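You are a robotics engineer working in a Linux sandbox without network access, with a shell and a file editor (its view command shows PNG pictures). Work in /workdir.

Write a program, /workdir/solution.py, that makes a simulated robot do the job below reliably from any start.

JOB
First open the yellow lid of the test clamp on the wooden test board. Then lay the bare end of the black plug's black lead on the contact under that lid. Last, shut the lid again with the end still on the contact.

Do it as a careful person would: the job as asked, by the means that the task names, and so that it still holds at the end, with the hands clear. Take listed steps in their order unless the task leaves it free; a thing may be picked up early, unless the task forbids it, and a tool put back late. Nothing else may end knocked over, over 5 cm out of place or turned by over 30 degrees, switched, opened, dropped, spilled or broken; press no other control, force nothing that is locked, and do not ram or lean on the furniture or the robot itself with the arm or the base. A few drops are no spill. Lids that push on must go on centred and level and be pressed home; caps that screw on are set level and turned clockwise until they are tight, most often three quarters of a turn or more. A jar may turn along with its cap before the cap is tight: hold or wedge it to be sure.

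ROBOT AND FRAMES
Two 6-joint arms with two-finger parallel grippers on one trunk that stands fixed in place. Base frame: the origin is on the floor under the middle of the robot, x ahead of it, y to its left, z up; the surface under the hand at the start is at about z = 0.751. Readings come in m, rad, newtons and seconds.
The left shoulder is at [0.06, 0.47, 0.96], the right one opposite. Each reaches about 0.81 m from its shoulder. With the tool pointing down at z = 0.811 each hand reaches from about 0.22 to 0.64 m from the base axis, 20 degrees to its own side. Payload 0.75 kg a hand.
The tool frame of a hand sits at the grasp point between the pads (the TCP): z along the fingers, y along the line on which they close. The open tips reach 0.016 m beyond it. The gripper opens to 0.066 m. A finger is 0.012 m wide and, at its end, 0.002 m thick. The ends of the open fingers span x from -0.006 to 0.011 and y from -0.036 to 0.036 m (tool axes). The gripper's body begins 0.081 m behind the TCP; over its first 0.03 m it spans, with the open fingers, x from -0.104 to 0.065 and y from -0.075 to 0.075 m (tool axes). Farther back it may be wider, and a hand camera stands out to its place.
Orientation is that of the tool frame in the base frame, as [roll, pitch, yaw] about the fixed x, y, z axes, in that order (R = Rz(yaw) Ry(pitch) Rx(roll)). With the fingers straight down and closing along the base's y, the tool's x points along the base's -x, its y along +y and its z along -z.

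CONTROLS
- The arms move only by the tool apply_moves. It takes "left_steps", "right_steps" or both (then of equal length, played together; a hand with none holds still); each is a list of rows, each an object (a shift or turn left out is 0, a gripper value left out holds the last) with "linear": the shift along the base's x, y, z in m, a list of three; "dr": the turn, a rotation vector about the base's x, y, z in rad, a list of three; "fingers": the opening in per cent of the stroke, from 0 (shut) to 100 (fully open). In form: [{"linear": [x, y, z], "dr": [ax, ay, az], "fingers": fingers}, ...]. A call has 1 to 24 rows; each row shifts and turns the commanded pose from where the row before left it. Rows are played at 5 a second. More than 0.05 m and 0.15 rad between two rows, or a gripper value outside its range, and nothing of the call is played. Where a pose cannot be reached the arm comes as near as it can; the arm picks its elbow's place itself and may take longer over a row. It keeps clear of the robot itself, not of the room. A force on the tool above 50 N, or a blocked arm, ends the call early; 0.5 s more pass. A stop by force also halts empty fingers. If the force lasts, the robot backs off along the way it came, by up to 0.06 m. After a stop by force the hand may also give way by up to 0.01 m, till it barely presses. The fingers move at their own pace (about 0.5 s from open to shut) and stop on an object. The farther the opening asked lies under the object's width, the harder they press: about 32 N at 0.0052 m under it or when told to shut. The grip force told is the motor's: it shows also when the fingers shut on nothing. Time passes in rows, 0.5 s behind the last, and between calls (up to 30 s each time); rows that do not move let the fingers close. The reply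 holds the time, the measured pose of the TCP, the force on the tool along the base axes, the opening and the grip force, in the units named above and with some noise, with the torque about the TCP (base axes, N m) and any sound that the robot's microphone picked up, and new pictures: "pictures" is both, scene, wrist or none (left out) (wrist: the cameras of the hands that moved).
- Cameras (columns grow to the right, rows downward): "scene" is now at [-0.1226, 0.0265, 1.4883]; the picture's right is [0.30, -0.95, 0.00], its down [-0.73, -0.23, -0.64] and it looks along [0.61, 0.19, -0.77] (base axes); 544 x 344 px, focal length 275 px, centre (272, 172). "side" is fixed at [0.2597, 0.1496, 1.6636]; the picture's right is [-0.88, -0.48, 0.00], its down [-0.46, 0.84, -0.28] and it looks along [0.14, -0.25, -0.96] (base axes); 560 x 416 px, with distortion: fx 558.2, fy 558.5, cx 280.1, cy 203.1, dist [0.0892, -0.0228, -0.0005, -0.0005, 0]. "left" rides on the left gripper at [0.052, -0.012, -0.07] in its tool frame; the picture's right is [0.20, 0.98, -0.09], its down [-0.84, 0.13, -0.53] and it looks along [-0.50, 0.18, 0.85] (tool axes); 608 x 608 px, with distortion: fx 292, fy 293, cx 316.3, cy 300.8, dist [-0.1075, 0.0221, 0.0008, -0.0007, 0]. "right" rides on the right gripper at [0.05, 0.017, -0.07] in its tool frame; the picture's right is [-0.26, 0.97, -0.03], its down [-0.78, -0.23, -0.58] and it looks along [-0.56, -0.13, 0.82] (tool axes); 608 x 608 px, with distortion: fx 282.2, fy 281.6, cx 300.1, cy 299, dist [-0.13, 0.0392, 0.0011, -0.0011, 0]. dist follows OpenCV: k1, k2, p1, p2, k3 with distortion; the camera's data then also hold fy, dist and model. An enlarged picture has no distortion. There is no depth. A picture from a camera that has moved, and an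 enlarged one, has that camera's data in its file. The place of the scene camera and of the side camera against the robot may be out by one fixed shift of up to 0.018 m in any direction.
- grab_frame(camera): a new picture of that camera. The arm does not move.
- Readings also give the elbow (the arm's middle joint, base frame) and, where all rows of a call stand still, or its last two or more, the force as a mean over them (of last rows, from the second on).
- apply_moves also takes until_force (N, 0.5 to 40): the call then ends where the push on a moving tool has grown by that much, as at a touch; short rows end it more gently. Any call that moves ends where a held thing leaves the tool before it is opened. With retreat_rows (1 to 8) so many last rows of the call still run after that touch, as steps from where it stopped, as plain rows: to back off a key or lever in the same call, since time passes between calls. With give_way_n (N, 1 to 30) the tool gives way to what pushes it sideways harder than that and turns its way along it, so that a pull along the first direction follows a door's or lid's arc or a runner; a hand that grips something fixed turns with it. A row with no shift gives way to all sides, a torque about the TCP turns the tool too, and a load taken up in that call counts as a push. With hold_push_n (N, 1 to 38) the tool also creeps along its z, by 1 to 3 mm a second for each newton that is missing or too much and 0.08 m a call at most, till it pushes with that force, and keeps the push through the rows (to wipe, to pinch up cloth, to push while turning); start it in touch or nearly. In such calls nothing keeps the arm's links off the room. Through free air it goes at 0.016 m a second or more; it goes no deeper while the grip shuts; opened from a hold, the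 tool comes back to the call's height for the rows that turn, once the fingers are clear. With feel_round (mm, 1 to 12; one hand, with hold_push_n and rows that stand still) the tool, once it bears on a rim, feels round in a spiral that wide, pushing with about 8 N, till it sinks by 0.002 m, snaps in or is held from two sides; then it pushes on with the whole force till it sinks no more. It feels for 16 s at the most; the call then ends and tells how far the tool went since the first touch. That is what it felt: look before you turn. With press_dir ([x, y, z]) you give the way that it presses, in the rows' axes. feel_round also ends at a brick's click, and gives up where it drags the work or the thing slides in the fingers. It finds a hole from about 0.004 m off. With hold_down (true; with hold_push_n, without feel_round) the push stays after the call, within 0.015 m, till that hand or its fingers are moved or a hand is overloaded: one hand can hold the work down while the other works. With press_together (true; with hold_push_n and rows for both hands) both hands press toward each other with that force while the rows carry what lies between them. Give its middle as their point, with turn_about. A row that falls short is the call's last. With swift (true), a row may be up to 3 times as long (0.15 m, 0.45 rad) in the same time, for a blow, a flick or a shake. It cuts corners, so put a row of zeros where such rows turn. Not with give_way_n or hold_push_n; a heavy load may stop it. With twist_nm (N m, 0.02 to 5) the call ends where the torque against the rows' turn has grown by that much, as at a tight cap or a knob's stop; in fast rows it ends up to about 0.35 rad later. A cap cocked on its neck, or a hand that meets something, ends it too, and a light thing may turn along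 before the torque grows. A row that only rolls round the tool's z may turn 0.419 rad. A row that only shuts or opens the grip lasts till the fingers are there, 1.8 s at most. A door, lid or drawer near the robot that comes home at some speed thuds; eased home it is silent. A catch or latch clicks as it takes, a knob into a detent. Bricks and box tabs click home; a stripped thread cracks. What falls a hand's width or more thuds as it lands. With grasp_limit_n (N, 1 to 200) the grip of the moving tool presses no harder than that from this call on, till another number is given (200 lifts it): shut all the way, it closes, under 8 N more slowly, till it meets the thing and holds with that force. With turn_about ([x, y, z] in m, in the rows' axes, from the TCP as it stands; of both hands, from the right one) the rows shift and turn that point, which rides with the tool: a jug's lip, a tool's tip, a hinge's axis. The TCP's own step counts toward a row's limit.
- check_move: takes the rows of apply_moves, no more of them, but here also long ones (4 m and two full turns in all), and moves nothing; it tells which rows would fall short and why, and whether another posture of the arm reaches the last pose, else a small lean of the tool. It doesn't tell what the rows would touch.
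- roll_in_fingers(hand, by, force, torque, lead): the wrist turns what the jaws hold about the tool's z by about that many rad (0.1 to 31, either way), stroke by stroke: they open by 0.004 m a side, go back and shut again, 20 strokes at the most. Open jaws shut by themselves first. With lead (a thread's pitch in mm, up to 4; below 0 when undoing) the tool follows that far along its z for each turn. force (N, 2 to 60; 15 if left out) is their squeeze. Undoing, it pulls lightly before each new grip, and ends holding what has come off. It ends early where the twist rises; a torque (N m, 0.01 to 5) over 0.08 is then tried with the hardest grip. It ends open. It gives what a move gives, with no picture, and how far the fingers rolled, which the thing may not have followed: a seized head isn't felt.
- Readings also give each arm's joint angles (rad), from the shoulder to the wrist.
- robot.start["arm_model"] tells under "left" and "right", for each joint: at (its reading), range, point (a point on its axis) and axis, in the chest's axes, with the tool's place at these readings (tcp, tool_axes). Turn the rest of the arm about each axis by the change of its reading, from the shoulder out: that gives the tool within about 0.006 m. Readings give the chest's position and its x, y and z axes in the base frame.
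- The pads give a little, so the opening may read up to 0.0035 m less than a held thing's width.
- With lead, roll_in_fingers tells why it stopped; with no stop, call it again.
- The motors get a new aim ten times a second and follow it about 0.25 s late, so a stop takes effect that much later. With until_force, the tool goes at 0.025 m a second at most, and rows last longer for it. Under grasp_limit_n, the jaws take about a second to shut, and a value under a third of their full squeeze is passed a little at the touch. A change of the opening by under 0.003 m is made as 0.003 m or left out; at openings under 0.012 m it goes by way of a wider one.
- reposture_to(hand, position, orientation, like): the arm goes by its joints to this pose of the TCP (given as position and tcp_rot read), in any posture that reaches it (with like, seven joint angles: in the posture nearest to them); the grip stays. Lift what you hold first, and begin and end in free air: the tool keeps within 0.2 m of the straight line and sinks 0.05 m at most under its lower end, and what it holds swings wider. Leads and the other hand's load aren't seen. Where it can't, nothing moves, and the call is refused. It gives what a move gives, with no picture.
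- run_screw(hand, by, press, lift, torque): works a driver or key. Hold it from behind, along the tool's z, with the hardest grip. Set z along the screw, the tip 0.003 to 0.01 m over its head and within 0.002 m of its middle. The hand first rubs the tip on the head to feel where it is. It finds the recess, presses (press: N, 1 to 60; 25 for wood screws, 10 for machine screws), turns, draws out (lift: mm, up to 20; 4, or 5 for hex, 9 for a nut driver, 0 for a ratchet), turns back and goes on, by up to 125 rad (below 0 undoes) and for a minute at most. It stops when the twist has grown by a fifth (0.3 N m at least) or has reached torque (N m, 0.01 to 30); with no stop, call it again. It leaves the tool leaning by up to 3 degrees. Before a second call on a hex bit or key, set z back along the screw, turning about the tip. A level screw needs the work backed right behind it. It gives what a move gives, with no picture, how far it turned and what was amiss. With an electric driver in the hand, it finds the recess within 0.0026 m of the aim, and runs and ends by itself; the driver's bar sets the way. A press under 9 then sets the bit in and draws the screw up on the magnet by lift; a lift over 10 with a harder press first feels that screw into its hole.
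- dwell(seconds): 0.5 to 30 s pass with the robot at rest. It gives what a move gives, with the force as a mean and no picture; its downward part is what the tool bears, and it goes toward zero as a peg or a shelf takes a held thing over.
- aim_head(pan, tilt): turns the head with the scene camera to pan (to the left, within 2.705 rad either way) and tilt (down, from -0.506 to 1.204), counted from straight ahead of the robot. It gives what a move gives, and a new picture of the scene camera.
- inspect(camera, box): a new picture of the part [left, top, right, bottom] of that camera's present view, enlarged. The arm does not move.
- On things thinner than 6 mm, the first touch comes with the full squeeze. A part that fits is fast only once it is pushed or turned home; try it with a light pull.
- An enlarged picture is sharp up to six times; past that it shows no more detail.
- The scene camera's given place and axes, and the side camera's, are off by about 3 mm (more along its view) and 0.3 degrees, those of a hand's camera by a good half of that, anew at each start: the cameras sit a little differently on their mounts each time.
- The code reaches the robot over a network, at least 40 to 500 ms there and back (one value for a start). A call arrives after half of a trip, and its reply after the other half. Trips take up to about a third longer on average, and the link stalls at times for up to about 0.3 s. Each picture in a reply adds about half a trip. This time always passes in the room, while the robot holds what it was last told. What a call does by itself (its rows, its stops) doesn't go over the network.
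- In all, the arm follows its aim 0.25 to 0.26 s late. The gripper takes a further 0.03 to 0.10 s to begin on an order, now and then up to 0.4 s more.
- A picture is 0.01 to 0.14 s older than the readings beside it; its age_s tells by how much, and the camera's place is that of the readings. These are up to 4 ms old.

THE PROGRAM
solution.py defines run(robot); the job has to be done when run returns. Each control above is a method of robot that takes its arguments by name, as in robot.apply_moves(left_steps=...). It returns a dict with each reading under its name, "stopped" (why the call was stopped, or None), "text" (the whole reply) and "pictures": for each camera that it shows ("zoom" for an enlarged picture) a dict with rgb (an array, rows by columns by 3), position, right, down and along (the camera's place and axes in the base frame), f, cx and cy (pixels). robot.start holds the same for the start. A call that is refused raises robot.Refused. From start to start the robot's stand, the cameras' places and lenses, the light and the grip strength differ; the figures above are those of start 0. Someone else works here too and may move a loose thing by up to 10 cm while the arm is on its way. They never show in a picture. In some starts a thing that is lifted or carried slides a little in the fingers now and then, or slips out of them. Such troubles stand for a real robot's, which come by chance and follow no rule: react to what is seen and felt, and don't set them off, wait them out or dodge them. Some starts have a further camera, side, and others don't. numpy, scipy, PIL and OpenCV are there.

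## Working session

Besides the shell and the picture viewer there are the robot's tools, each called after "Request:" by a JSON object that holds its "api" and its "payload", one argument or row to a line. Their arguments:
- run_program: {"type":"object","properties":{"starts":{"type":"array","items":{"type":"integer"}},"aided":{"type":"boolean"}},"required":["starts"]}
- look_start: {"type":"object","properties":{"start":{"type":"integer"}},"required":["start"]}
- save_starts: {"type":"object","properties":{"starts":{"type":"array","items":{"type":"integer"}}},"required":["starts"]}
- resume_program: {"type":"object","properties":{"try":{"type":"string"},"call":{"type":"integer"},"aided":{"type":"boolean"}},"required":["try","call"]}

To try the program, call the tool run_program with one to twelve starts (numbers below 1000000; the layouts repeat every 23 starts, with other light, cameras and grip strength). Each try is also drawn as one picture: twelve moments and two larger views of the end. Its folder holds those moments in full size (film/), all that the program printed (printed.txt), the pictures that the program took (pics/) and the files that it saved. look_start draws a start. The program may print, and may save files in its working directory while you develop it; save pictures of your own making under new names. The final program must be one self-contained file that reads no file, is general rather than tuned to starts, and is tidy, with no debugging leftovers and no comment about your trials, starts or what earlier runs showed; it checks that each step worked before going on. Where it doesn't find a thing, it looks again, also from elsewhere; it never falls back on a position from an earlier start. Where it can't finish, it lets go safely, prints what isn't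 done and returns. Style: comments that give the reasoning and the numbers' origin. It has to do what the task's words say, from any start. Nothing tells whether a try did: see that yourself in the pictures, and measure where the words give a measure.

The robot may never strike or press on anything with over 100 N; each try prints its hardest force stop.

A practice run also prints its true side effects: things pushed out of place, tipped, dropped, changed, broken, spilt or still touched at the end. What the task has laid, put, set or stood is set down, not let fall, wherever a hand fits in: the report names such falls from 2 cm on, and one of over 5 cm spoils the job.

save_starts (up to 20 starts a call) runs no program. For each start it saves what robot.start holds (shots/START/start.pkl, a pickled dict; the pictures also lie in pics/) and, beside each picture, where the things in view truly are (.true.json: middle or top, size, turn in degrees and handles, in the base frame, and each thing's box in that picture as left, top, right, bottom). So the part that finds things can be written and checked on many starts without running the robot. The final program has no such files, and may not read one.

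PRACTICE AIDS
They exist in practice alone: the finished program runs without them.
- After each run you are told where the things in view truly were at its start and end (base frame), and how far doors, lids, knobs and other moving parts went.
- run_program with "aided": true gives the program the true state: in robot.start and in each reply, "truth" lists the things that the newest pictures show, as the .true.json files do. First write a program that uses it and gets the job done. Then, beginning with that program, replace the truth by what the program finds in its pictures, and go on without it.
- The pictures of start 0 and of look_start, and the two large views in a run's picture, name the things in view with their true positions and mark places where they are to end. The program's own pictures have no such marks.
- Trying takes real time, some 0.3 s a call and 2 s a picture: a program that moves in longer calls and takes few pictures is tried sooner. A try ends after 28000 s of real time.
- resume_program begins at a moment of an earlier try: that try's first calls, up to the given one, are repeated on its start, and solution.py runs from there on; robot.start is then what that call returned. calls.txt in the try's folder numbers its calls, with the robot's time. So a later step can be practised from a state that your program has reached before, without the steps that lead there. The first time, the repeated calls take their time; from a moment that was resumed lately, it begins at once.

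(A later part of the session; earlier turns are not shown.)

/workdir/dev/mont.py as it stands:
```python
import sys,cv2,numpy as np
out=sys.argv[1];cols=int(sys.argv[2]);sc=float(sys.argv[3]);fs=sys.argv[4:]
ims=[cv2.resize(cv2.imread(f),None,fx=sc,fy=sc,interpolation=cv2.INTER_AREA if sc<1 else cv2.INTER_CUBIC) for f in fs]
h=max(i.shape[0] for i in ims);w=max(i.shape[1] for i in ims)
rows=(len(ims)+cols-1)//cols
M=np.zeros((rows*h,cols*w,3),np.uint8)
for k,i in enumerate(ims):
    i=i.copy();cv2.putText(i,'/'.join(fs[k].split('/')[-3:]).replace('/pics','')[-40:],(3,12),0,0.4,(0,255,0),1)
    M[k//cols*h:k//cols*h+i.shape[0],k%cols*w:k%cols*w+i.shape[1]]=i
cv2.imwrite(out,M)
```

View /workdir/dev/m1.png

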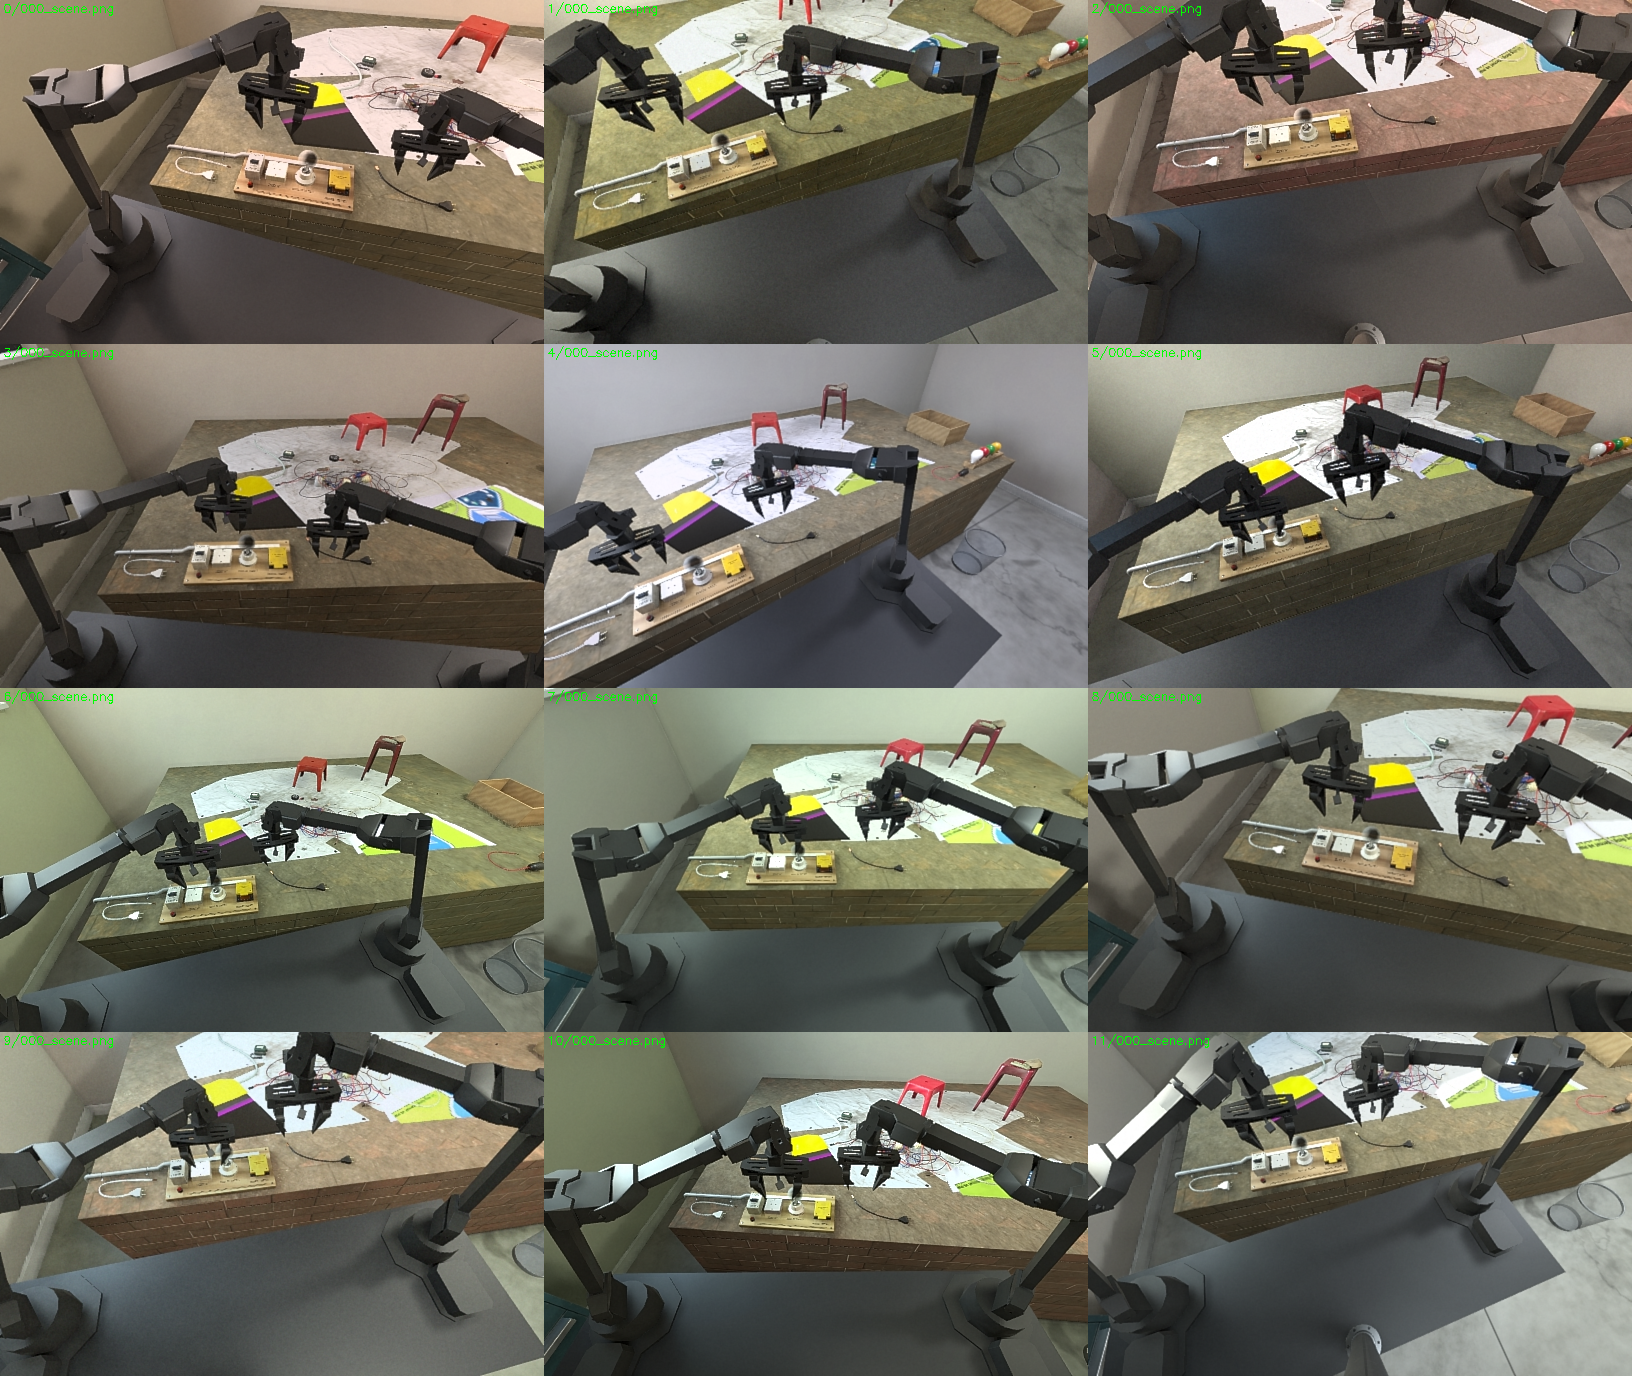

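```bash
cd /workdir; cat > dev/lib.py <<'E'
import numpy as np, cv2, json, pickle
from scipy.spatial.transform import Rotation as Rot
DOWN=np.array([[-1.,0,0],[0,1,0],[0,0,-1]])
def Rx(a): return Rot.from_euler('x',a,degrees=True).as_matrix()
def Ry(a): return Rot.from_euler('y',a,degrees=True).as_matrix()
def Rz(a): return Rot.from_euler('z',a,degrees=True).as_matrix()
def proj(c,P):
    P=np.atleast_2d(P)-np.array(c['position'])
    x=P@np.array(c['right']);y=P@np.array(c['down']);z=P@np.array(c['along'])
    x=x/z;y=y/z
    if 'dist' in c:
        k1,k2,p1,p2,k3=c['dist'];r=x*x+y*y;k=1+k1*r+k2*r*r+k3*r**3
        x,y=x*k+2*p1*x*y+p2*(r+2*x*x),y*k+p1*(r+2*y*y)+2*p2*x*y
    return np.c_[c['f']*x+c['cx'],c.get('fy',c['f'])*y+c['cy']]
def truth(r):
    t=r.get('truth')
    if t is None: return {}
    if isinstance(t,dict) and 'things' in t: t=t['things']
    return {x['name']:x for x in t}
class Arm:
    def __init__(s,robot,side):
        s.robot=robot;s.side=side;s.read(robot.start);s.cp=s.p.copy();s.cR=s.R.copy()
    def read(s,r):
        s.r=r;s.p=np.array(r[s.side+'_position']);s.R=Rot.from_euler('xyz',r[s.side+'_tcp_rot']).as_matrix()
        s.F=np.array(r[s.side+'_force']);s.w=r[s.side+'_gripper_width']
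    def go(s,p=None,R=None,fingers=None,step=0.03,astep=0.12,hold=0,**kw):
        p=s.cp if p is None else np.array(p,float);R=s.cR if R is None else R
        d=p-s.cp;rv=Rot.from_matrix(R@s.cR.T).as_rotvec()
        n=int(max(1,np.ceil(np.linalg.norm(d)/step),np.ceil(np.linalg.norm(rv)/astep)))
        rows=[dict(linear=list(d/n),dr=list(rv/n)) for i in range(n)]+[dict(linear=[0,0,0]) for i in range(hold)]
        if fingers is not None: rows[0]['fingers']=fingers
        while rows:
            k=dict(kw)
            if len(rows)>24:k.pop('pictures',None)
            r=s.robot.apply_moves(**{s.side+'_steps':rows[:24]},**k);rows=rows[24:]
            if r['stopped']:break
        s.cp=p;s.cR=R;s.read(r)
        print(s.side,'t',r['time'],'cmd',p.round(4),'err',((s.p-p)*1000).round(1),'rot',np.degrees(Rot.from_matrix(s.R@R.T).as_rotvec()).round(1),'F',s.F,'w',s.w,r['stopped'])
        return r
def zoom(robot,cam,pic,P,half):
    u,v=proj(pic,P)[0]
    h,w=pic['rgb'].shape[:2]
    u=np.clip(u,half,w-half);v=np.clip(v,half,h-half)
    return robot.inspect(camera=cam,box=[int(u-half),int(v-half),int(u+half),int(v+half)])
E
cat > dev/e1.py <<'E'
def run(robot):
    print(robot.start.keys()); print(robot.start['truth'])
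    T=truth(robot.start)
    c=np.array(T['test clamp contact']['top'])
    R=Arm(robot,'right');L=Arm(robot,'left')
    L.go([0.3,0.3,1.05],DOWN)
    R.go([0.3,-0.3,1.05],DOWN)
    r=robot.aim_head(pan=-0.15,tilt=0.9);print(r['text'])
    pic=r['pictures']['scene']
    r=zoom(robot,'scene',pic,c,30);print(r['text']);print({k:v for k,v in r['pictures']['zoom'].items() if k!='rgb'},r['pictures']['zoom']['rgb'].shape)
    r=zoom(robot,'scene',pic,c+[0,-0.15,0],90)
    r=zoom(robot,'side',robot.start['pictures']['side'],c,50)
    r=R.go(c+[-0.02,0,0.12],DOWN,pictures='wrist');print(r['text'])
    r=R.go(c+[-0.06,0,0.07],Ry(-30)@DOWN,pictures='wrist')
    r=R.go(c+[-0.0,-0.05,0.07],Rz(90)@DOWN,pictures='wrist')
    r=R.go(c+[-0.0,-0.08,0.03],Rz(90)@DOWN,pictures='both')
    r=R.go(c+[-0.0,-0.08,0.03],Rz(90)@DOWN,fingers=0,pictures='both');print(r['text'])
    r=R.go(c+[-0.08,-0.08,0.03],DOWN,fingers=100)
    r=R.go(c+[-0.08,0,0.02],DOWN,pictures='both')
E
cat dev/lib.py dev/e1.py > solution.py
```

```text
(no output)
```

Request:
{"api": "run_program", "payload": {
  "starts": [0],
  "aided": true
}}

```text
start 0: the program ran to its end; ended at 21 s after 13 calls; force stops 0; side effects: none; picture: runs/003_start0/film.png
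truly, at the start (base frame, m): test clamp lid middle [0.462, -0.013, 0.797], turned to 12.8 degrees (shut 0.0, open 100.0); black lead end middle [0.583, -0.134, 0.752], turned 26.0 degrees; test clamp contact top [0.447, -0.014, 0.778], turned -84.0 degrees; black plug lead middle [0.511, -0.224, 0.754]; blackened bulb middle [0.453, 0.097, 0.84], turned -84.0 degrees; black plug middle [0.488, -0.353, 0.758], turned -174.0 degrees; breaker switch middle [0.429, 0.265, 0.82], turned to -28.0 degrees (shut -28.0, open 28.0); white lead end middle [0.436, 0.373, 0.752], turned -92.0 degrees; white plug middle [0.376, 0.41, 0.758], turned -174.0 degrees
truly, at the end (base frame, m): test clamp lid middle [0.462, -0.013, 0.797], turned to 12.8 degrees (shut 0.0, open 100.0); black lead end middle [0.583, -0.134, 0.752], turned 26.0 degrees; test clamp contact top [0.447, -0.014, 0.778], turned -84.0 degrees; blackened bulb middle [0.453, 0.097, 0.84], turned -84.0 degrees; black plug lead middle [0.511, -0.224, 0.754]; breaker switch middle [0.429, 0.265, 0.82], turned to -28.0 degrees (shut -28.0, open 28.0); white plug middle [0.376, 0.41, 0.758], turned -174.0 degrees; white lead end middle [0.436, 0.373, 0.752], turned -92.0 degrees; white plug lead middle [0.41, 0.487, 0.753]; black sign panel offcut middle [0.783, 0.085, 0.752], turned -84.0 degrees
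truly, parts that move: test clamp lid turns from 0 (shut) to 100 (open) degrees: 12.8 at the start, 12.8 to 12.8 on the way, 12.8 at the end; breaker switch turns from -28 (shut) to 28 (open) degrees: -28 at the start, -28 to -28 on the way, -28 at the end
-0.014  0.898] err [-0.2 -3.3 -0.4] rot [0.  0.  0.1] F [-18.4 -23.6  -4.5] w 0.066 None
time: 8.2
left_position: [0.3011, 0.299, 1.0494]
left_tcp_rot: [3.136, -0.016, -3.136]
left_force: [10.7, -9.5, 6.5]
left_wrist_torque: [0.32, 0.27, 0.02]
left_gripper_width: 0.066
left_gripper_force: 0.1
left_joint angles: [0.614, -0.199, 0.0, 1.826, 0.005, 1.532, 0.618]
left_elbow: [0.0591, 0.4699, 1.2658]
right_position: [0.4268, -0.0173, 0.8976]
right_tcp_rot: [3.141, 0.0, -3.14]
right_force: [-18.4, -23.6, -4.5]
right_wrist_torque: [0.3, -0.07, 0.03]
right_gripper_width: 0.066
right_gripper_force: 0.1
right_joint angles: [0.89, 0.99, 0.0, 0.506, 0.0, 1.646, 0.888]
right_elbow: [0.238, -0.2499, 1.0751]
right joints allow a turn about the tool's z of: [2.094, -3.84]
chest position: [0.0002, 0.0001, 0.96]
chest axes: [[1.0, 0.0, 0.0], [0.0, 1.0, 0.0], [0.0, 0.0, 1.0]]
head pan, tilt: [-0.148, 0.901]
right t 9.9 cmd [ 0.387 -0.014  0.848] err [ -0.9  -6.5 -18.9] rot [-1.9  0.8  0.1] F [11.8 20.4 -6.1] w 0.066 None
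right t 13.4 cmd [ 0.447 -0.064  0.848] err [-2.1 -1.9  0.8] rot [ 0.4  1.4 -0.3] F [-19.1 -18.7  -1.5] w 0.066 None
right t 14.4 cmd [ 0.447 -0.094  0.808] err [ -6.9  -4.6 -19.4] rot [-1.4  3.1  0.1] F [19.4 18.6 -6.3] w 0.066 None
right t 15.7 cmd [ 0.447 -0.094  0.808] err [ -7.1  -5.7 -19.6] rot [-1.3  3.   0.1] F [12.1 12.7 -7.2] w 0.0 None
time: 15.7
left_position: [0.3011, 0.299, 1.0494]
left_tcp_rot: [3.136, -0.016, -3.136]
left_force: [11.3, -8.8, 5.8]
left_mean force: [11.11, -8.73, 6.15]
left_wrist_torque: [0.31, 0.29, 0.04]
left_gripper_width: 0.066
left_gripper_force: 0.0
left_joint angles: [0.614, -0.199, 0.0, 1.826, 0.005, 1.532, 0.618]
left_elbow: [0.0591, 0.4699, 1.2658]
right_position: [0.4399, -0.0997, 0.7884]
right_tcp_rot: [3.089, -0.023, -1.569]
right_force: [12.1, 12.7, -7.2]
right_mean force: [16.38, 16.58, -6.39]
right_wrist_torque: [-0.08, 0.14, -0.05]
right_gripper_width: 0.0
right_gripper_force: 24.7
right_joint angles: [0.764, 0.866, 0.0, 1.122, 0.021, 1.21, -0.815]
right_elbow: [0.2528, -0.2849, 1.109]
right joints allow a turn about the tool's z of: [3.84, -2.094]
chest position: [0.0002, 0.0001, 0.96]
chest axes: [[1.0, 0.0, 0.0], [0.0, 1.0, 0.0], [0.0, 0.0, 1.0]]
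head pan, tilt: [-0.148, 0.901]
right t 19.2 cmd [ 0.367 -0.094  0.808] err [ -1.2  -7.1 -14.1] rot [-1.1  0.9 -0. ] F [12.4 15.  -5.9] w 0.066 None
right t 20.5 cmd [ 0.367 -0.014  0.798] err [ 0.5 -3.8  1.9] rot [ 0.4 -0.3 -0.1] F [-12.4 -20.1   2. ] w 0.066 None
```

```bash
cd /workdir; ls runs/* runs/003_start0/*; head -c 5000 runs/003_start0/printed.txt; cat runs/003_start0/calls.txt | cut -c1-200
```

```text
runs/003_start0/calls.txt
runs/003_start0/film.png
runs/003_start0/printed.txt
runs/003_start0/solution.py

runs/003_start0:
calls.txt
film
film.png
pics
printed.txt
solution.py

runs/003_start0/film:
00_0s.png
01_5s.png
02_5s.png
03_10s.png
04_10s.png
05_14s.png
06_14s.png
07_16s.png
08_16s.png
09_21s.png
10_21s.png
11_21s.png

runs/003_start0/pics:
000_left.json
000_left.png
000_right.json
000_right.png
000_scene.json
000_scene.png
000_side.json
000_side.png
003_scene.json
003_scene.png
004_zoom.json
004_zoom.png
005_zoom.json
005_zoom.png
006_zoom.json
006_zoom.png
007_right.json
007_right.png
008_right.json
008_right.png
010_right.json
010_right.png
011_right.json
011_right.png
011_scene.json
011_scene.png
012_right.json
012_right.png
012_scene.json
012_scene.png
014_right.json
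014_right.png
014_scene.json
014_scene.png
dict_keys(['stopped', 'text', 'time', 'left_position', 'left_tcp_rot', 'left_force', 'left_wrist_torque', 'left_gripper_width', 'left_gripper_force', 'left_joint angles', 'left_elbow', 'right_position', 'right_tcp_rot', 'right_force', 'right_wrist_torque', 'right_gripper_width', 'right_gripper_force', 'right_joint angles', 'right_elbow', 'chest position', 'chest axes', 'head pan, tilt', 'truth', 'pictures', 'arm_model'])
[{'name': 'test clamp lid', 'centre': [0.462, -0.013, 0.797], 'handles': [[0.417, -0.017, 0.811]], 'moves': 'turns', 'axis': [-0.1, 1.0, 0.0], 'pivot': [0.501, -0.009, 0.781], 'now': 12.8, 'shut_open': [0.0, 100.0]}, {'name': 'black lead end', 'centre': [0.583, -0.134, 0.752], 'size': [0.028, 0.006, 0.004], 'yaw': 26.0, 'tilt': 0, 'foot_top_z': [0.751, 0.754]}, {'name': 'test clamp contact', 'top': [0.447, -0.014, 0.778], 'size': [0.04, 0.05], 'yaw': -84.0}, {'name': 'black plug lead', 'centre': [0.511, -0.224, 0.754], 'corners': [[0.571, -0.14, 0.753], [0.571, -0.14, 0.753], [0.485, -0.326, 0.758], [0.485, -0.326, 0.758]], 'top_z': 0.758}, {'name': 'blackened bulb', 'centre': [0.453, 0.097, 0.84], 'size': [0.059, 0.059, 0.104], 'yaw': -84.0, 'tilt': 0, 'foot_top_z': [0.788, 0.892]}, {'name': 'black plug', 'centre': [0.488, -0.353, 0.758], 'size': [0.034, 0.014, 0.054], 'yaw': -174.0, 'tilt': 90, 'foot_top_z': [0.751, 0.765]}, {'name': 'breaker switch', 'centre': [0.429, 0.265, 0.82], 'handles': [[0.425, 0.265, 0.828]], 'moves': 'turns', 'axis': [-0.1, 1.0, 0.0], 'pivot': [0.436, 0.266, 0.807], 'now': -28.0, 'shut_open': [-28.0, 28.0]}, {'name': 'white lead end', 'centre': [0.436, 0.373, 0.752], 'size': [0.028, 0.006, 0.004], 'yaw': -92.0, 'tilt': 0, 'foot_top_z': [0.751, 0.754]}, {'name': 'white plug', 'centre':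 [0.376, 0.41, 0.758], 'size': [0.034, 0.014, 0.054], 'yaw': -174.0, 'tilt': 90, 'foot_top_z': [0.751, 0.765]}]
left t 1.6 cmd [0.3  0.3  1.05] err [ 0.9 -2.1 -0.2] rot [0.4 0.8 0.2] F [11.4 -8.1  6.7] w 0.066 None
right t 3.4 cmd [ 0.3  -0.3   1.05] err [4.3 4.3 0.7] rot [-0.   0.3 -0.1] F [11.1  9.3  4. ] w 0.066 None
time: 4.8
left_position: [0.3011, 0.2989, 1.0494]
left_tcp_rot: [3.136, -0.016, -3.136]
left_force: [11.5, -8.9, 6.2]
left_wrist_torque: [0.3, 0.29, 0.03]
left_gripper_width: 0.066
left_gripper_force: 0.0
left_joint angles: [0.614, -0.199, 0.0, 1.826, 0.005, 1.532, 0.618]
left_elbow: [0.0591, 0.4699, 1.2658]
right_position: [0.3034, -0.2967, 1.0504]
right_tcp_rot: [-3.141, -0.005, -3.142]
right_force: [10.9, 9.4, 3.4]
right_wrist_torque: [0.11, -0.25, 0.02]
right_gripper_width: 0.066
right_gripper_force: 0.0
right_joint angles: [0.616, -0.195, 0.0, 1.819, 0.003, 1.524, 0.616]
right_elbow: [0.06, -0.4701, 1.2661]
chest position: [0.0002, 0.0001, 0.96]
chest axes: [[1.0, 0.0, 0.0], [0.0, 1.0, 0.0], [0.0, 0.0, 1.0]]
head pan, tilt: [-0.148, 0.901]
5.73 times; it has an f, cx and cy of its own
{'position': array([-0.1214, -0.0129,  1.4859]), 'right': array([-0.1482, -0.989 ,  0.    ]), 'down': array([-0.7753,  0.1162, -0.6208]), 'along': array([ 0.6139, -0.092 , -0.784 ]), 'f': 1578.3, 'cx': 421.1, 'cy': 177.7, 'age_s': 0.022} (344, 544, 3)
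right t 8.2 cmd [ 0.427 -0.014  0.898] err [-0.2 -3.3 -0.4] rot [0.  0.  0.1] F [-18.4 -23.6  -4.5] w 0.066 None
time: 8.2
left_position: [0.3011, 0.299, 1.0494]
left_tcp_rot: [3.136, -0.016, -3.136]
left_force: [10.7, -9.5, 6.5]
left_wrist_torque: [0.32, 0.27, 0.02]
left_gripper_width: 0.066
left_gripper_force: 0.1
left_joint angles: [0.614, -0.199, 0.0, 1.826, 0.005, 1.532, 0.618]
left_elbow: [0.0591, 0.4699, 1.2658]
right_position: [0.4268, -0.0173, 0.8976]
right_tcp_rot: [3.141, 0.0, -3.14]
right_force: [-18.4, -23.6, -4.5]
right_wrist_torque: [0.3, -0.07, 0.03]
right_gripper_width: 0.066
right_gripper_force: 0.1
right_joint angles: [0.89, 0.99, 0.0, 0.506, 0.0, 1.646, 0.888]
right_elbow: [0.238, -0.2499, 1.0751]
right joints allow a turn about the tool's z of: [2.094, -3.84]
chest position: [0.0002, 0.0001, 0.96]
chest axes: [[1.0, 0.0, 0.0], [0.0, 1.0, 0.0], [0.0, 0.0, 1.0]]
head pan, tilt: [-0.148, 0.901]
right t 9.9 cmd [ 0.387 -0.014  0.848] err [ -0.9  -6.5 -18.9] rot [-1.9  0.8  0.1] F [11.8 20.4 -6.1] w 0.066 None
right t 13.4 cmd [ 0.447 -0.064  0.848] err [-2.1 -1.9  0.8] rot [ 0.4  1.4 -0.3] F [-19.1 -18.7  -1.5] w 0.066 None
right t 14.4 cmd [ 0.447 -0.094  0.808] err [ -6.9  -4.6 -19.4] rot [-1.4  3.1  0.1] F [19.4 18.6 -6.3] w 0.066 None
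right t 15.7 cmd [ 0.447 -0.094  0.808] err [ -7.1  -5.7 -19.6] rot [-1.3  3.   0.1] F [12.1 12.7 -7.2] w 0.0 None
time: 15.7
left_position: [0.3011, 0.299, 1.0494]
left_tcp_rot: [3.136, -0.016, -3.136]
left_force: [11.3, -8.8, 5.8]
left_mean force: [11.11, -8.73, 6.15]
left_wrist_torque: [0.31, 0.29, 0.04]
left_gripper_width: 0.066
left_gripper_force: 0.0
left_joint angles: [0.614, -0.199, 0.0, 1.826, 0.005, 1.532, 0.618]
left_elbow: [0.0591, 0.4699, 1.2658]
right_position: [0.4399, -0.0997, 0.7884]
right_tcp_rot: [3.089, -0.023, -1.569]
right_force: [12.1, 12.7, -7.2]
right_mean fo1 1.6 s apply_moves
2 3.4 s apply_moves
3 4.8 s aim_head
4 4.9 s inspect
5 5.0 s inspect
6 5.2 s inspect
7 8.2 s apply_moves
8 9.9 s apply_moves
9 13.4 s apply_moves
10 14.4 s apply_moves
11 15.7 s apply_moves
12 19.2 s apply_moves
13 20.5 s apply_moves
```

View /workdir/runs/003_start0/film.png

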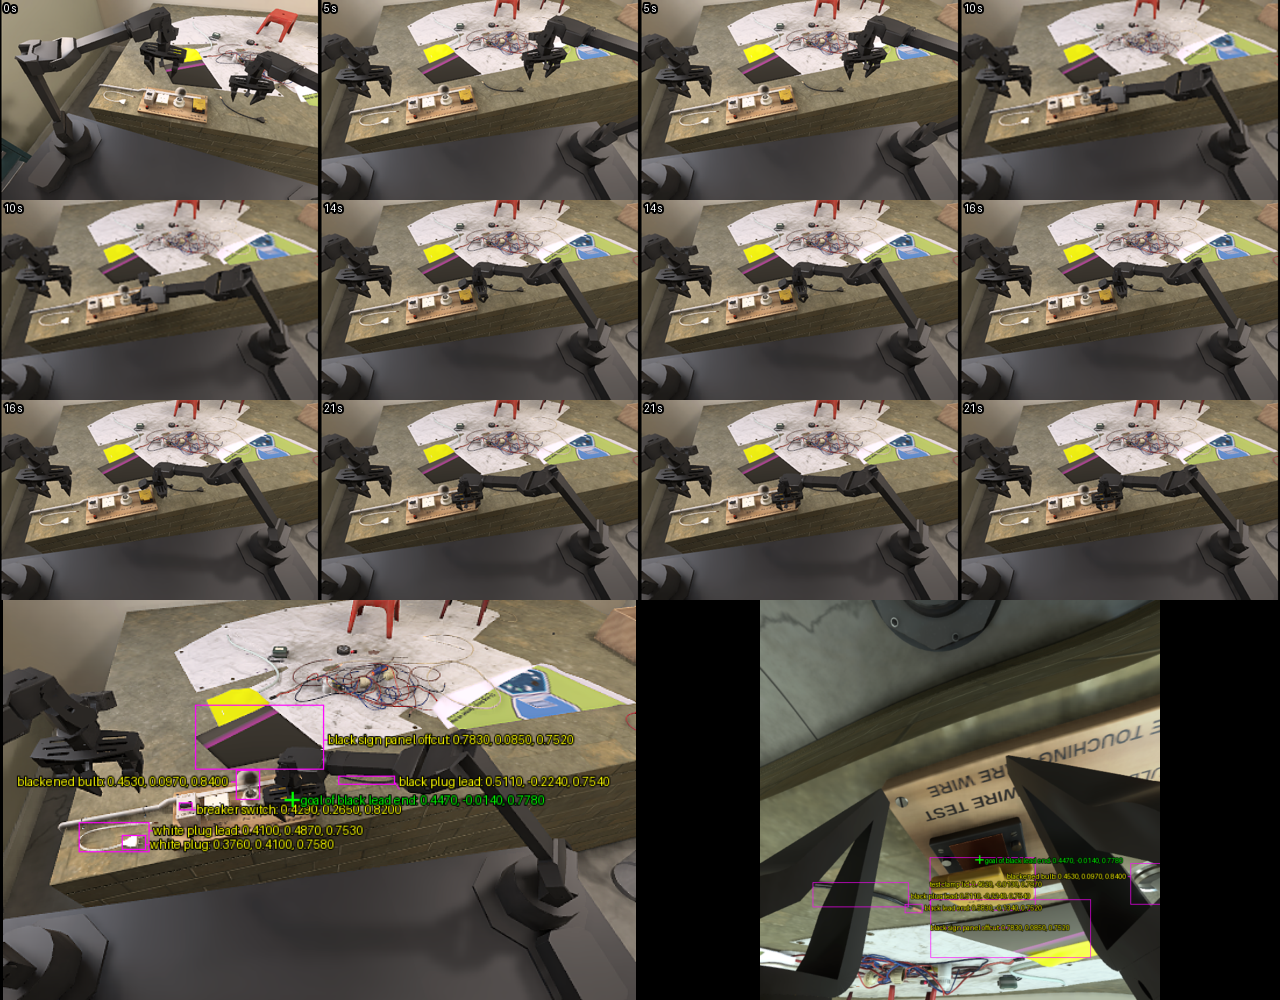

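```bash
cd /workdir; P=runs/003_start0/pics; python3 dev/mont.py dev/m1.png 2 1.5 $P/004_zoom.png $P/005_zoom.png $P/006_zoom.png $P/003_scene.png; python3 dev/mont.py dev/m2.png 3 1 $P/007_right.png $P/008_right.png $P/010_right.png $P/011_right.png $P/012_right.png $P/014_right.png
```

```text
(no output)
```

View /workdir/dev/m1.png

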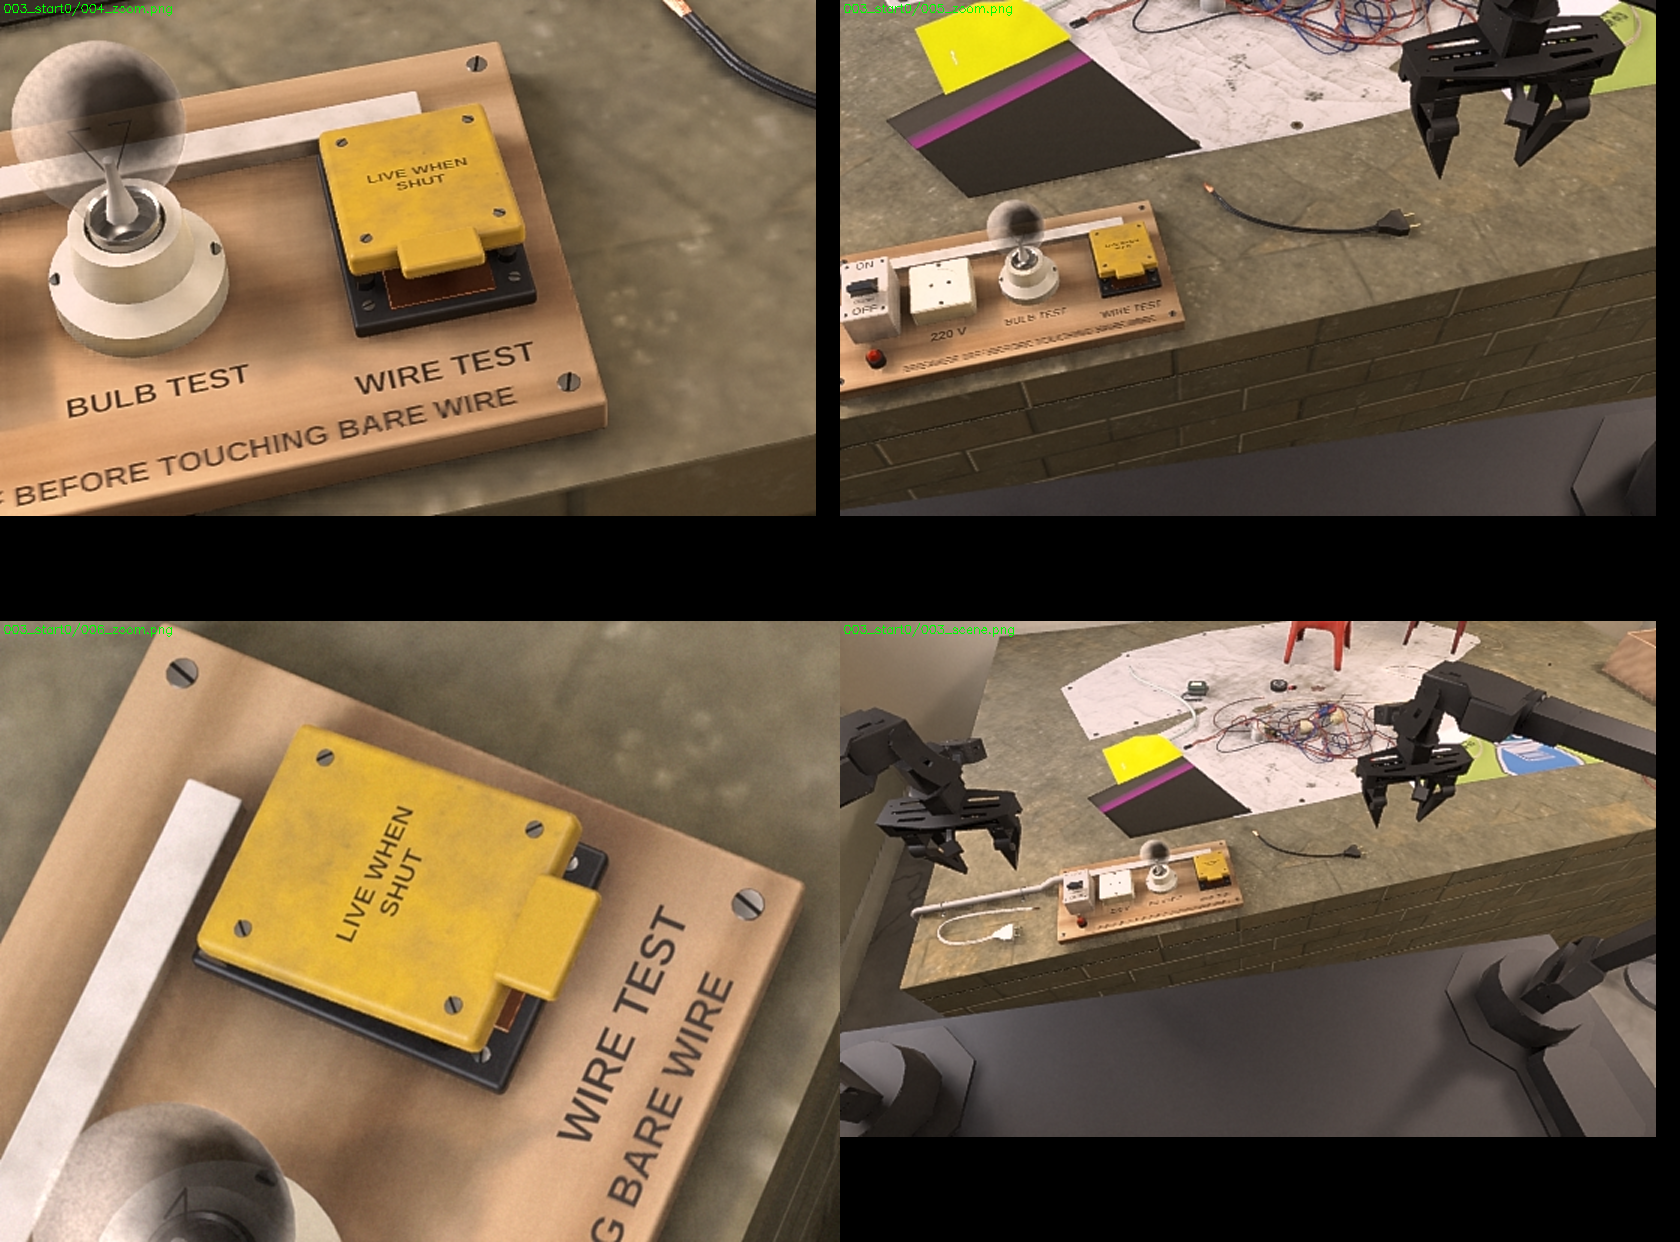

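View /workdir/dev/m2.png

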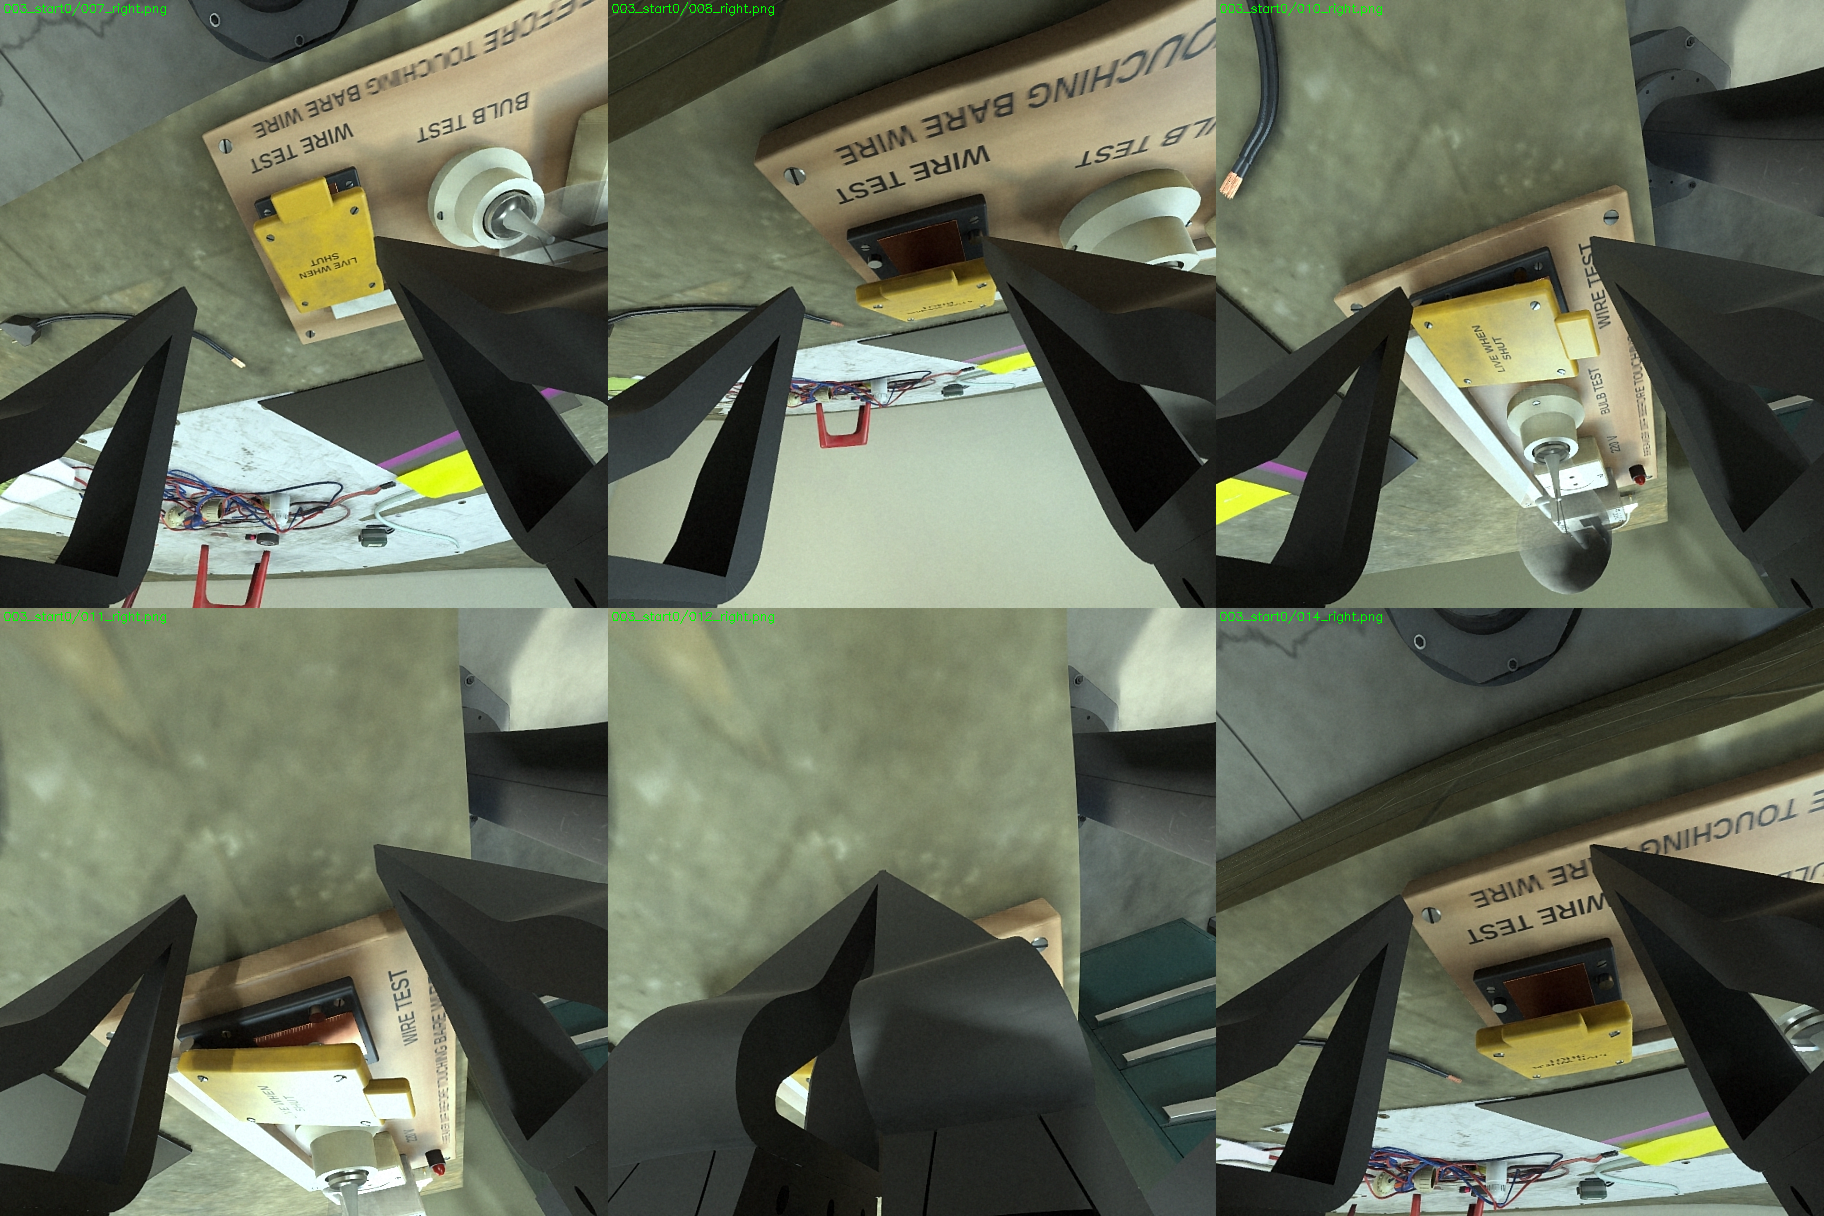

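```bash
cd /workdir; cat > dev/e2.py <<'E'
def run(robot):
    T=truth(robot.start)
    c=np.array(T['test clamp contact']['top'])
    R=Arm(robot,'right');L=Arm(robot,'left')
    L.go([0.3,0.4,1.05],DOWN)
    R.go([0.3,-0.4,1.05],DOWN)
    r=robot.aim_head(pan=0,tilt=0.9)
    pic=r['pictures']['scene']
    for dy in (0,0.25,-0.15,-0.33):
        zoom(robot,'scene',pic,c+[0.1*(dy==-0.15),dy,0],30)
    zoom(robot,'scene',pic,c+[0,0.12,0],46)
    zoom(robot,'scene',pic,c+[0,0.03,0],90)
    for dy in (0,0.25):
        r=zoom(robot,'side',robot.start['pictures']['side'],c+[0,dy,0],60)
    r=R.go(c+[-0.02,-0.02,0.16],DOWN,pictures='wrist',hold=3)
    r=R.go(c+[-0.06,0,0.09],Ry(-30)@DOWN,pictures='wrist',hold=3)
    r=R.go(c+[-0.09,0,0.03],Ry(-45)@DOWN,pictures='wrist',hold=3)
    zoom(robot,'right',r['pictures']['right'],c,120)
    r=R.go(c+[-0.06,-0.05,0.09],DOWN)
    r=R.go(c+[-0.0,-0.07,0.09],Rz(90)@DOWN,pictures='wrist',hold=3)
    r=R.go(c+[-0.0,-0.1,0.02],Rz(90)@Ry(-40)@DOWN,pictures='both',hold=3)
    zoom(robot,'right',r['pictures']['right'],c,120)
    r=R.go(c+[-0.0,-0.12,0.05],Rz(90)@DOWN,fingers=0,hold=3)
    zoom(robot,'scene',pic,R.p+[0,0,0.06],50)
    zoom(robot,'side',robot.start['pictures']['side'],R.p+[0,0,0.06],100)
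    r=L.go([0.3,0.05,0.95],Rz(-60)@Ry(-20)@DOWN,pictures='wrist',hold=3)
    zoom(robot,'left',r['pictures']['left'],R.p+[0,0,0.06],150)
    r=R.go(c+[-0.0,-0.12,0.05],Rz(30)@DOWN,fingers=0,hold=3)
    zoom(robot,'left',L.r['pictures']['left'],R.p+[0,0,0.06],150)
    r=R.go(c+[-0.0,-0.12,0.05],Rz(-55)@DOWN,fingers=0,hold=3)
    zoom(robot,'left',L.r['pictures']['left'],R.p+[0,0,0.06],150)
E
cat dev/lib.py dev/e2.py > solution.py
```

```text
(no output)
```

Request:
{"api": "run_program", "payload": {
  "starts": [8],
  "aided": true
}}

```text
start 8: the program ran to its end; ended at 37 s after 28 calls; force stops 0; side effects: none; picture: runs/004_start8/film.png
truly, at the start (base frame, m): test clamp lid middle [0.449, -0.011, 0.783], turned to -0.0 degrees (shut 0.0, open 100.0); black lead end middle [0.56, -0.144, 0.748], turned 20.0 degrees; test clamp contact top [0.436, -0.011, 0.773], turned -90.0 degrees; blackened bulb middle [0.454, 0.099, 0.835], turned -90.0 degrees; breaker switch middle [0.448, 0.269, 0.815], turned to -28.0 degrees (shut -28.0, open 28.0); black plug lead middle [0.479, -0.226, 0.749]; black plug middle [0.442, -0.352, 0.753], turned 180.0 degrees; white lead end middle [0.466, 0.375, 0.748], turned -98.0 degrees; white plug middle [0.41, 0.418, 0.753], turned 180.0 degrees
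truly, at the end (base frame, m): test clamp lid middle [0.449, -0.011, 0.783], turned to -0.0 degrees (shut 0.0, open 100.0); black lead end middle [0.56, -0.144, 0.748], turned 20.0 degrees; test clamp contact top [0.436, -0.011, 0.773], turned -90.0 degrees; black plug lead middle [0.479, -0.226, 0.749]; blackened bulb middle [0.454, 0.099, 0.835], turned -90.0 degrees; black plug middle [0.442, -0.352, 0.753], turned 180.0 degrees; breaker switch middle [0.448, 0.269, 0.815], turned to -28.0 degrees (shut -28.0, open 28.0); black sign panel offcut middle [0.782, 0.052, 0.747], turned -90.0 degrees; white lead end middle [0.466, 0.375, 0.748], turned -98.0 degrees; white plug middle [0.41, 0.418, 0.753], turned 180.0 degrees
truly, parts that move: test clamp lid turns from 0 (shut) to 100 (open) degrees: -0 at the start, -0 to -0 on the way, -0 at the end; breaker switch turns from -28 (shut) to 28 (open) degrees: -28 at the start, -28 to -28 on the way, -28 at the end
left t 2.4 cmd [0.3  0.4  1.05] err [ 1.5 -3.5 -0.1] rot [-0.   0.8  0. ] F [11.5 -4.6  4.7] w 0.0659 None
right t 4.6 cmd [ 0.3  -0.4   1.05] err [2.6 1.3 1.7] rot [0.2 0.4 0.1] F [13.3  4.5  3.9] w 0.0659 None
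right t 10.8 cmd [ 0.416 -0.031  0.933] err [ 0.1 -2.7 -2.1] rot [ 0.2 -0.1  0.1] F [-20.8 -25.7  -5.7] w 0.0659 None
right t 13.0 cmd [ 0.376 -0.011  0.863] err [ -1.6  -4.3 -17.7] rot [-1.7  0.6  0.2] F [ 9.4 17.9 -3.9] w 0.0659 None
right t 14.8 cmd [ 0.346 -0.011  0.803] err [0.4 0.  3.9] rot [ 0.5 -0.2  0.5] F [2.3 3.  5.3] w 0.0659 None
right t 17.0 cmd [ 0.376 -0.061  0.863] err [-4.1 -1.7 -5.4] rot [-0.4 -0.1  0.4] F [ -9.2 -12.6  -1.9] w 0.0659 None
right t 21.0 cmd [ 0.436 -0.081  0.863] err [-2.7  0.5 -0.8] rot [-0.1  1.5 -0. ] F [-18.2 -18.1  -0.3] w 0.0659 None
right t 23.4 cmd [ 0.436 -0.111  0.793] err [-2.5  1.2  0. ] rot [0.2 1.3 1. ] F [5.5 4.4 2.6] w 0.0659 None
right t 26.0 cmd [ 0.436 -0.131  0.823] err [-2.1 -2.6  1. ] rot [ 0.2  1.5 -0. ] F [-15.2 -13.8   1.3] w 0.0 None
left t 30.0 cmd [0.3  0.05 0.95] err [-2.7  6.5  2.5] rot [ 0.1  0.9 -0.1] F [-6.9 12.9 -1.8] w 0.0659 None
right t 33.2 cmd [ 0.436 -0.131  0.823] err [-1.4 -2.1 -3.6] rot [0.5 0.6 0.1] F [8.2 6.4 2. ] w 0.0 None
right t 37.1 cmd [ 0.436 -0.131  0.823] err [-2.7 -2.3 -2.7] rot [-0.9 -0.1  0.3] F [-1.4 -2.3  3. ] w 0.0 None
```

```bash
cd /workdir; P=runs/004_start8/pics; ls $P | grep png | tr '\n' ' '; python3 dev/mont.py dev/m1.png 3 1 $(ls $P/*zoom.png | tail -7) 
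```

```text
000_left.png 000_right.png 000_scene.png 000_side.png 003_scene.png 004_zoom.png 005_zoom.png 006_zoom.png 007_zoom.png 008_zoom.png 009_zoom.png 010_zoom.png 011_zoom.png 012_right.png 013_right.png 015_right.png 016_zoom.png 018_right.png 020_right.png 020_scene.png 021_zoom.png 023_zoom.png 024_zoom.png 025_left.png 027_zoom.png 029_zoom.png 032_zoom.png 
```

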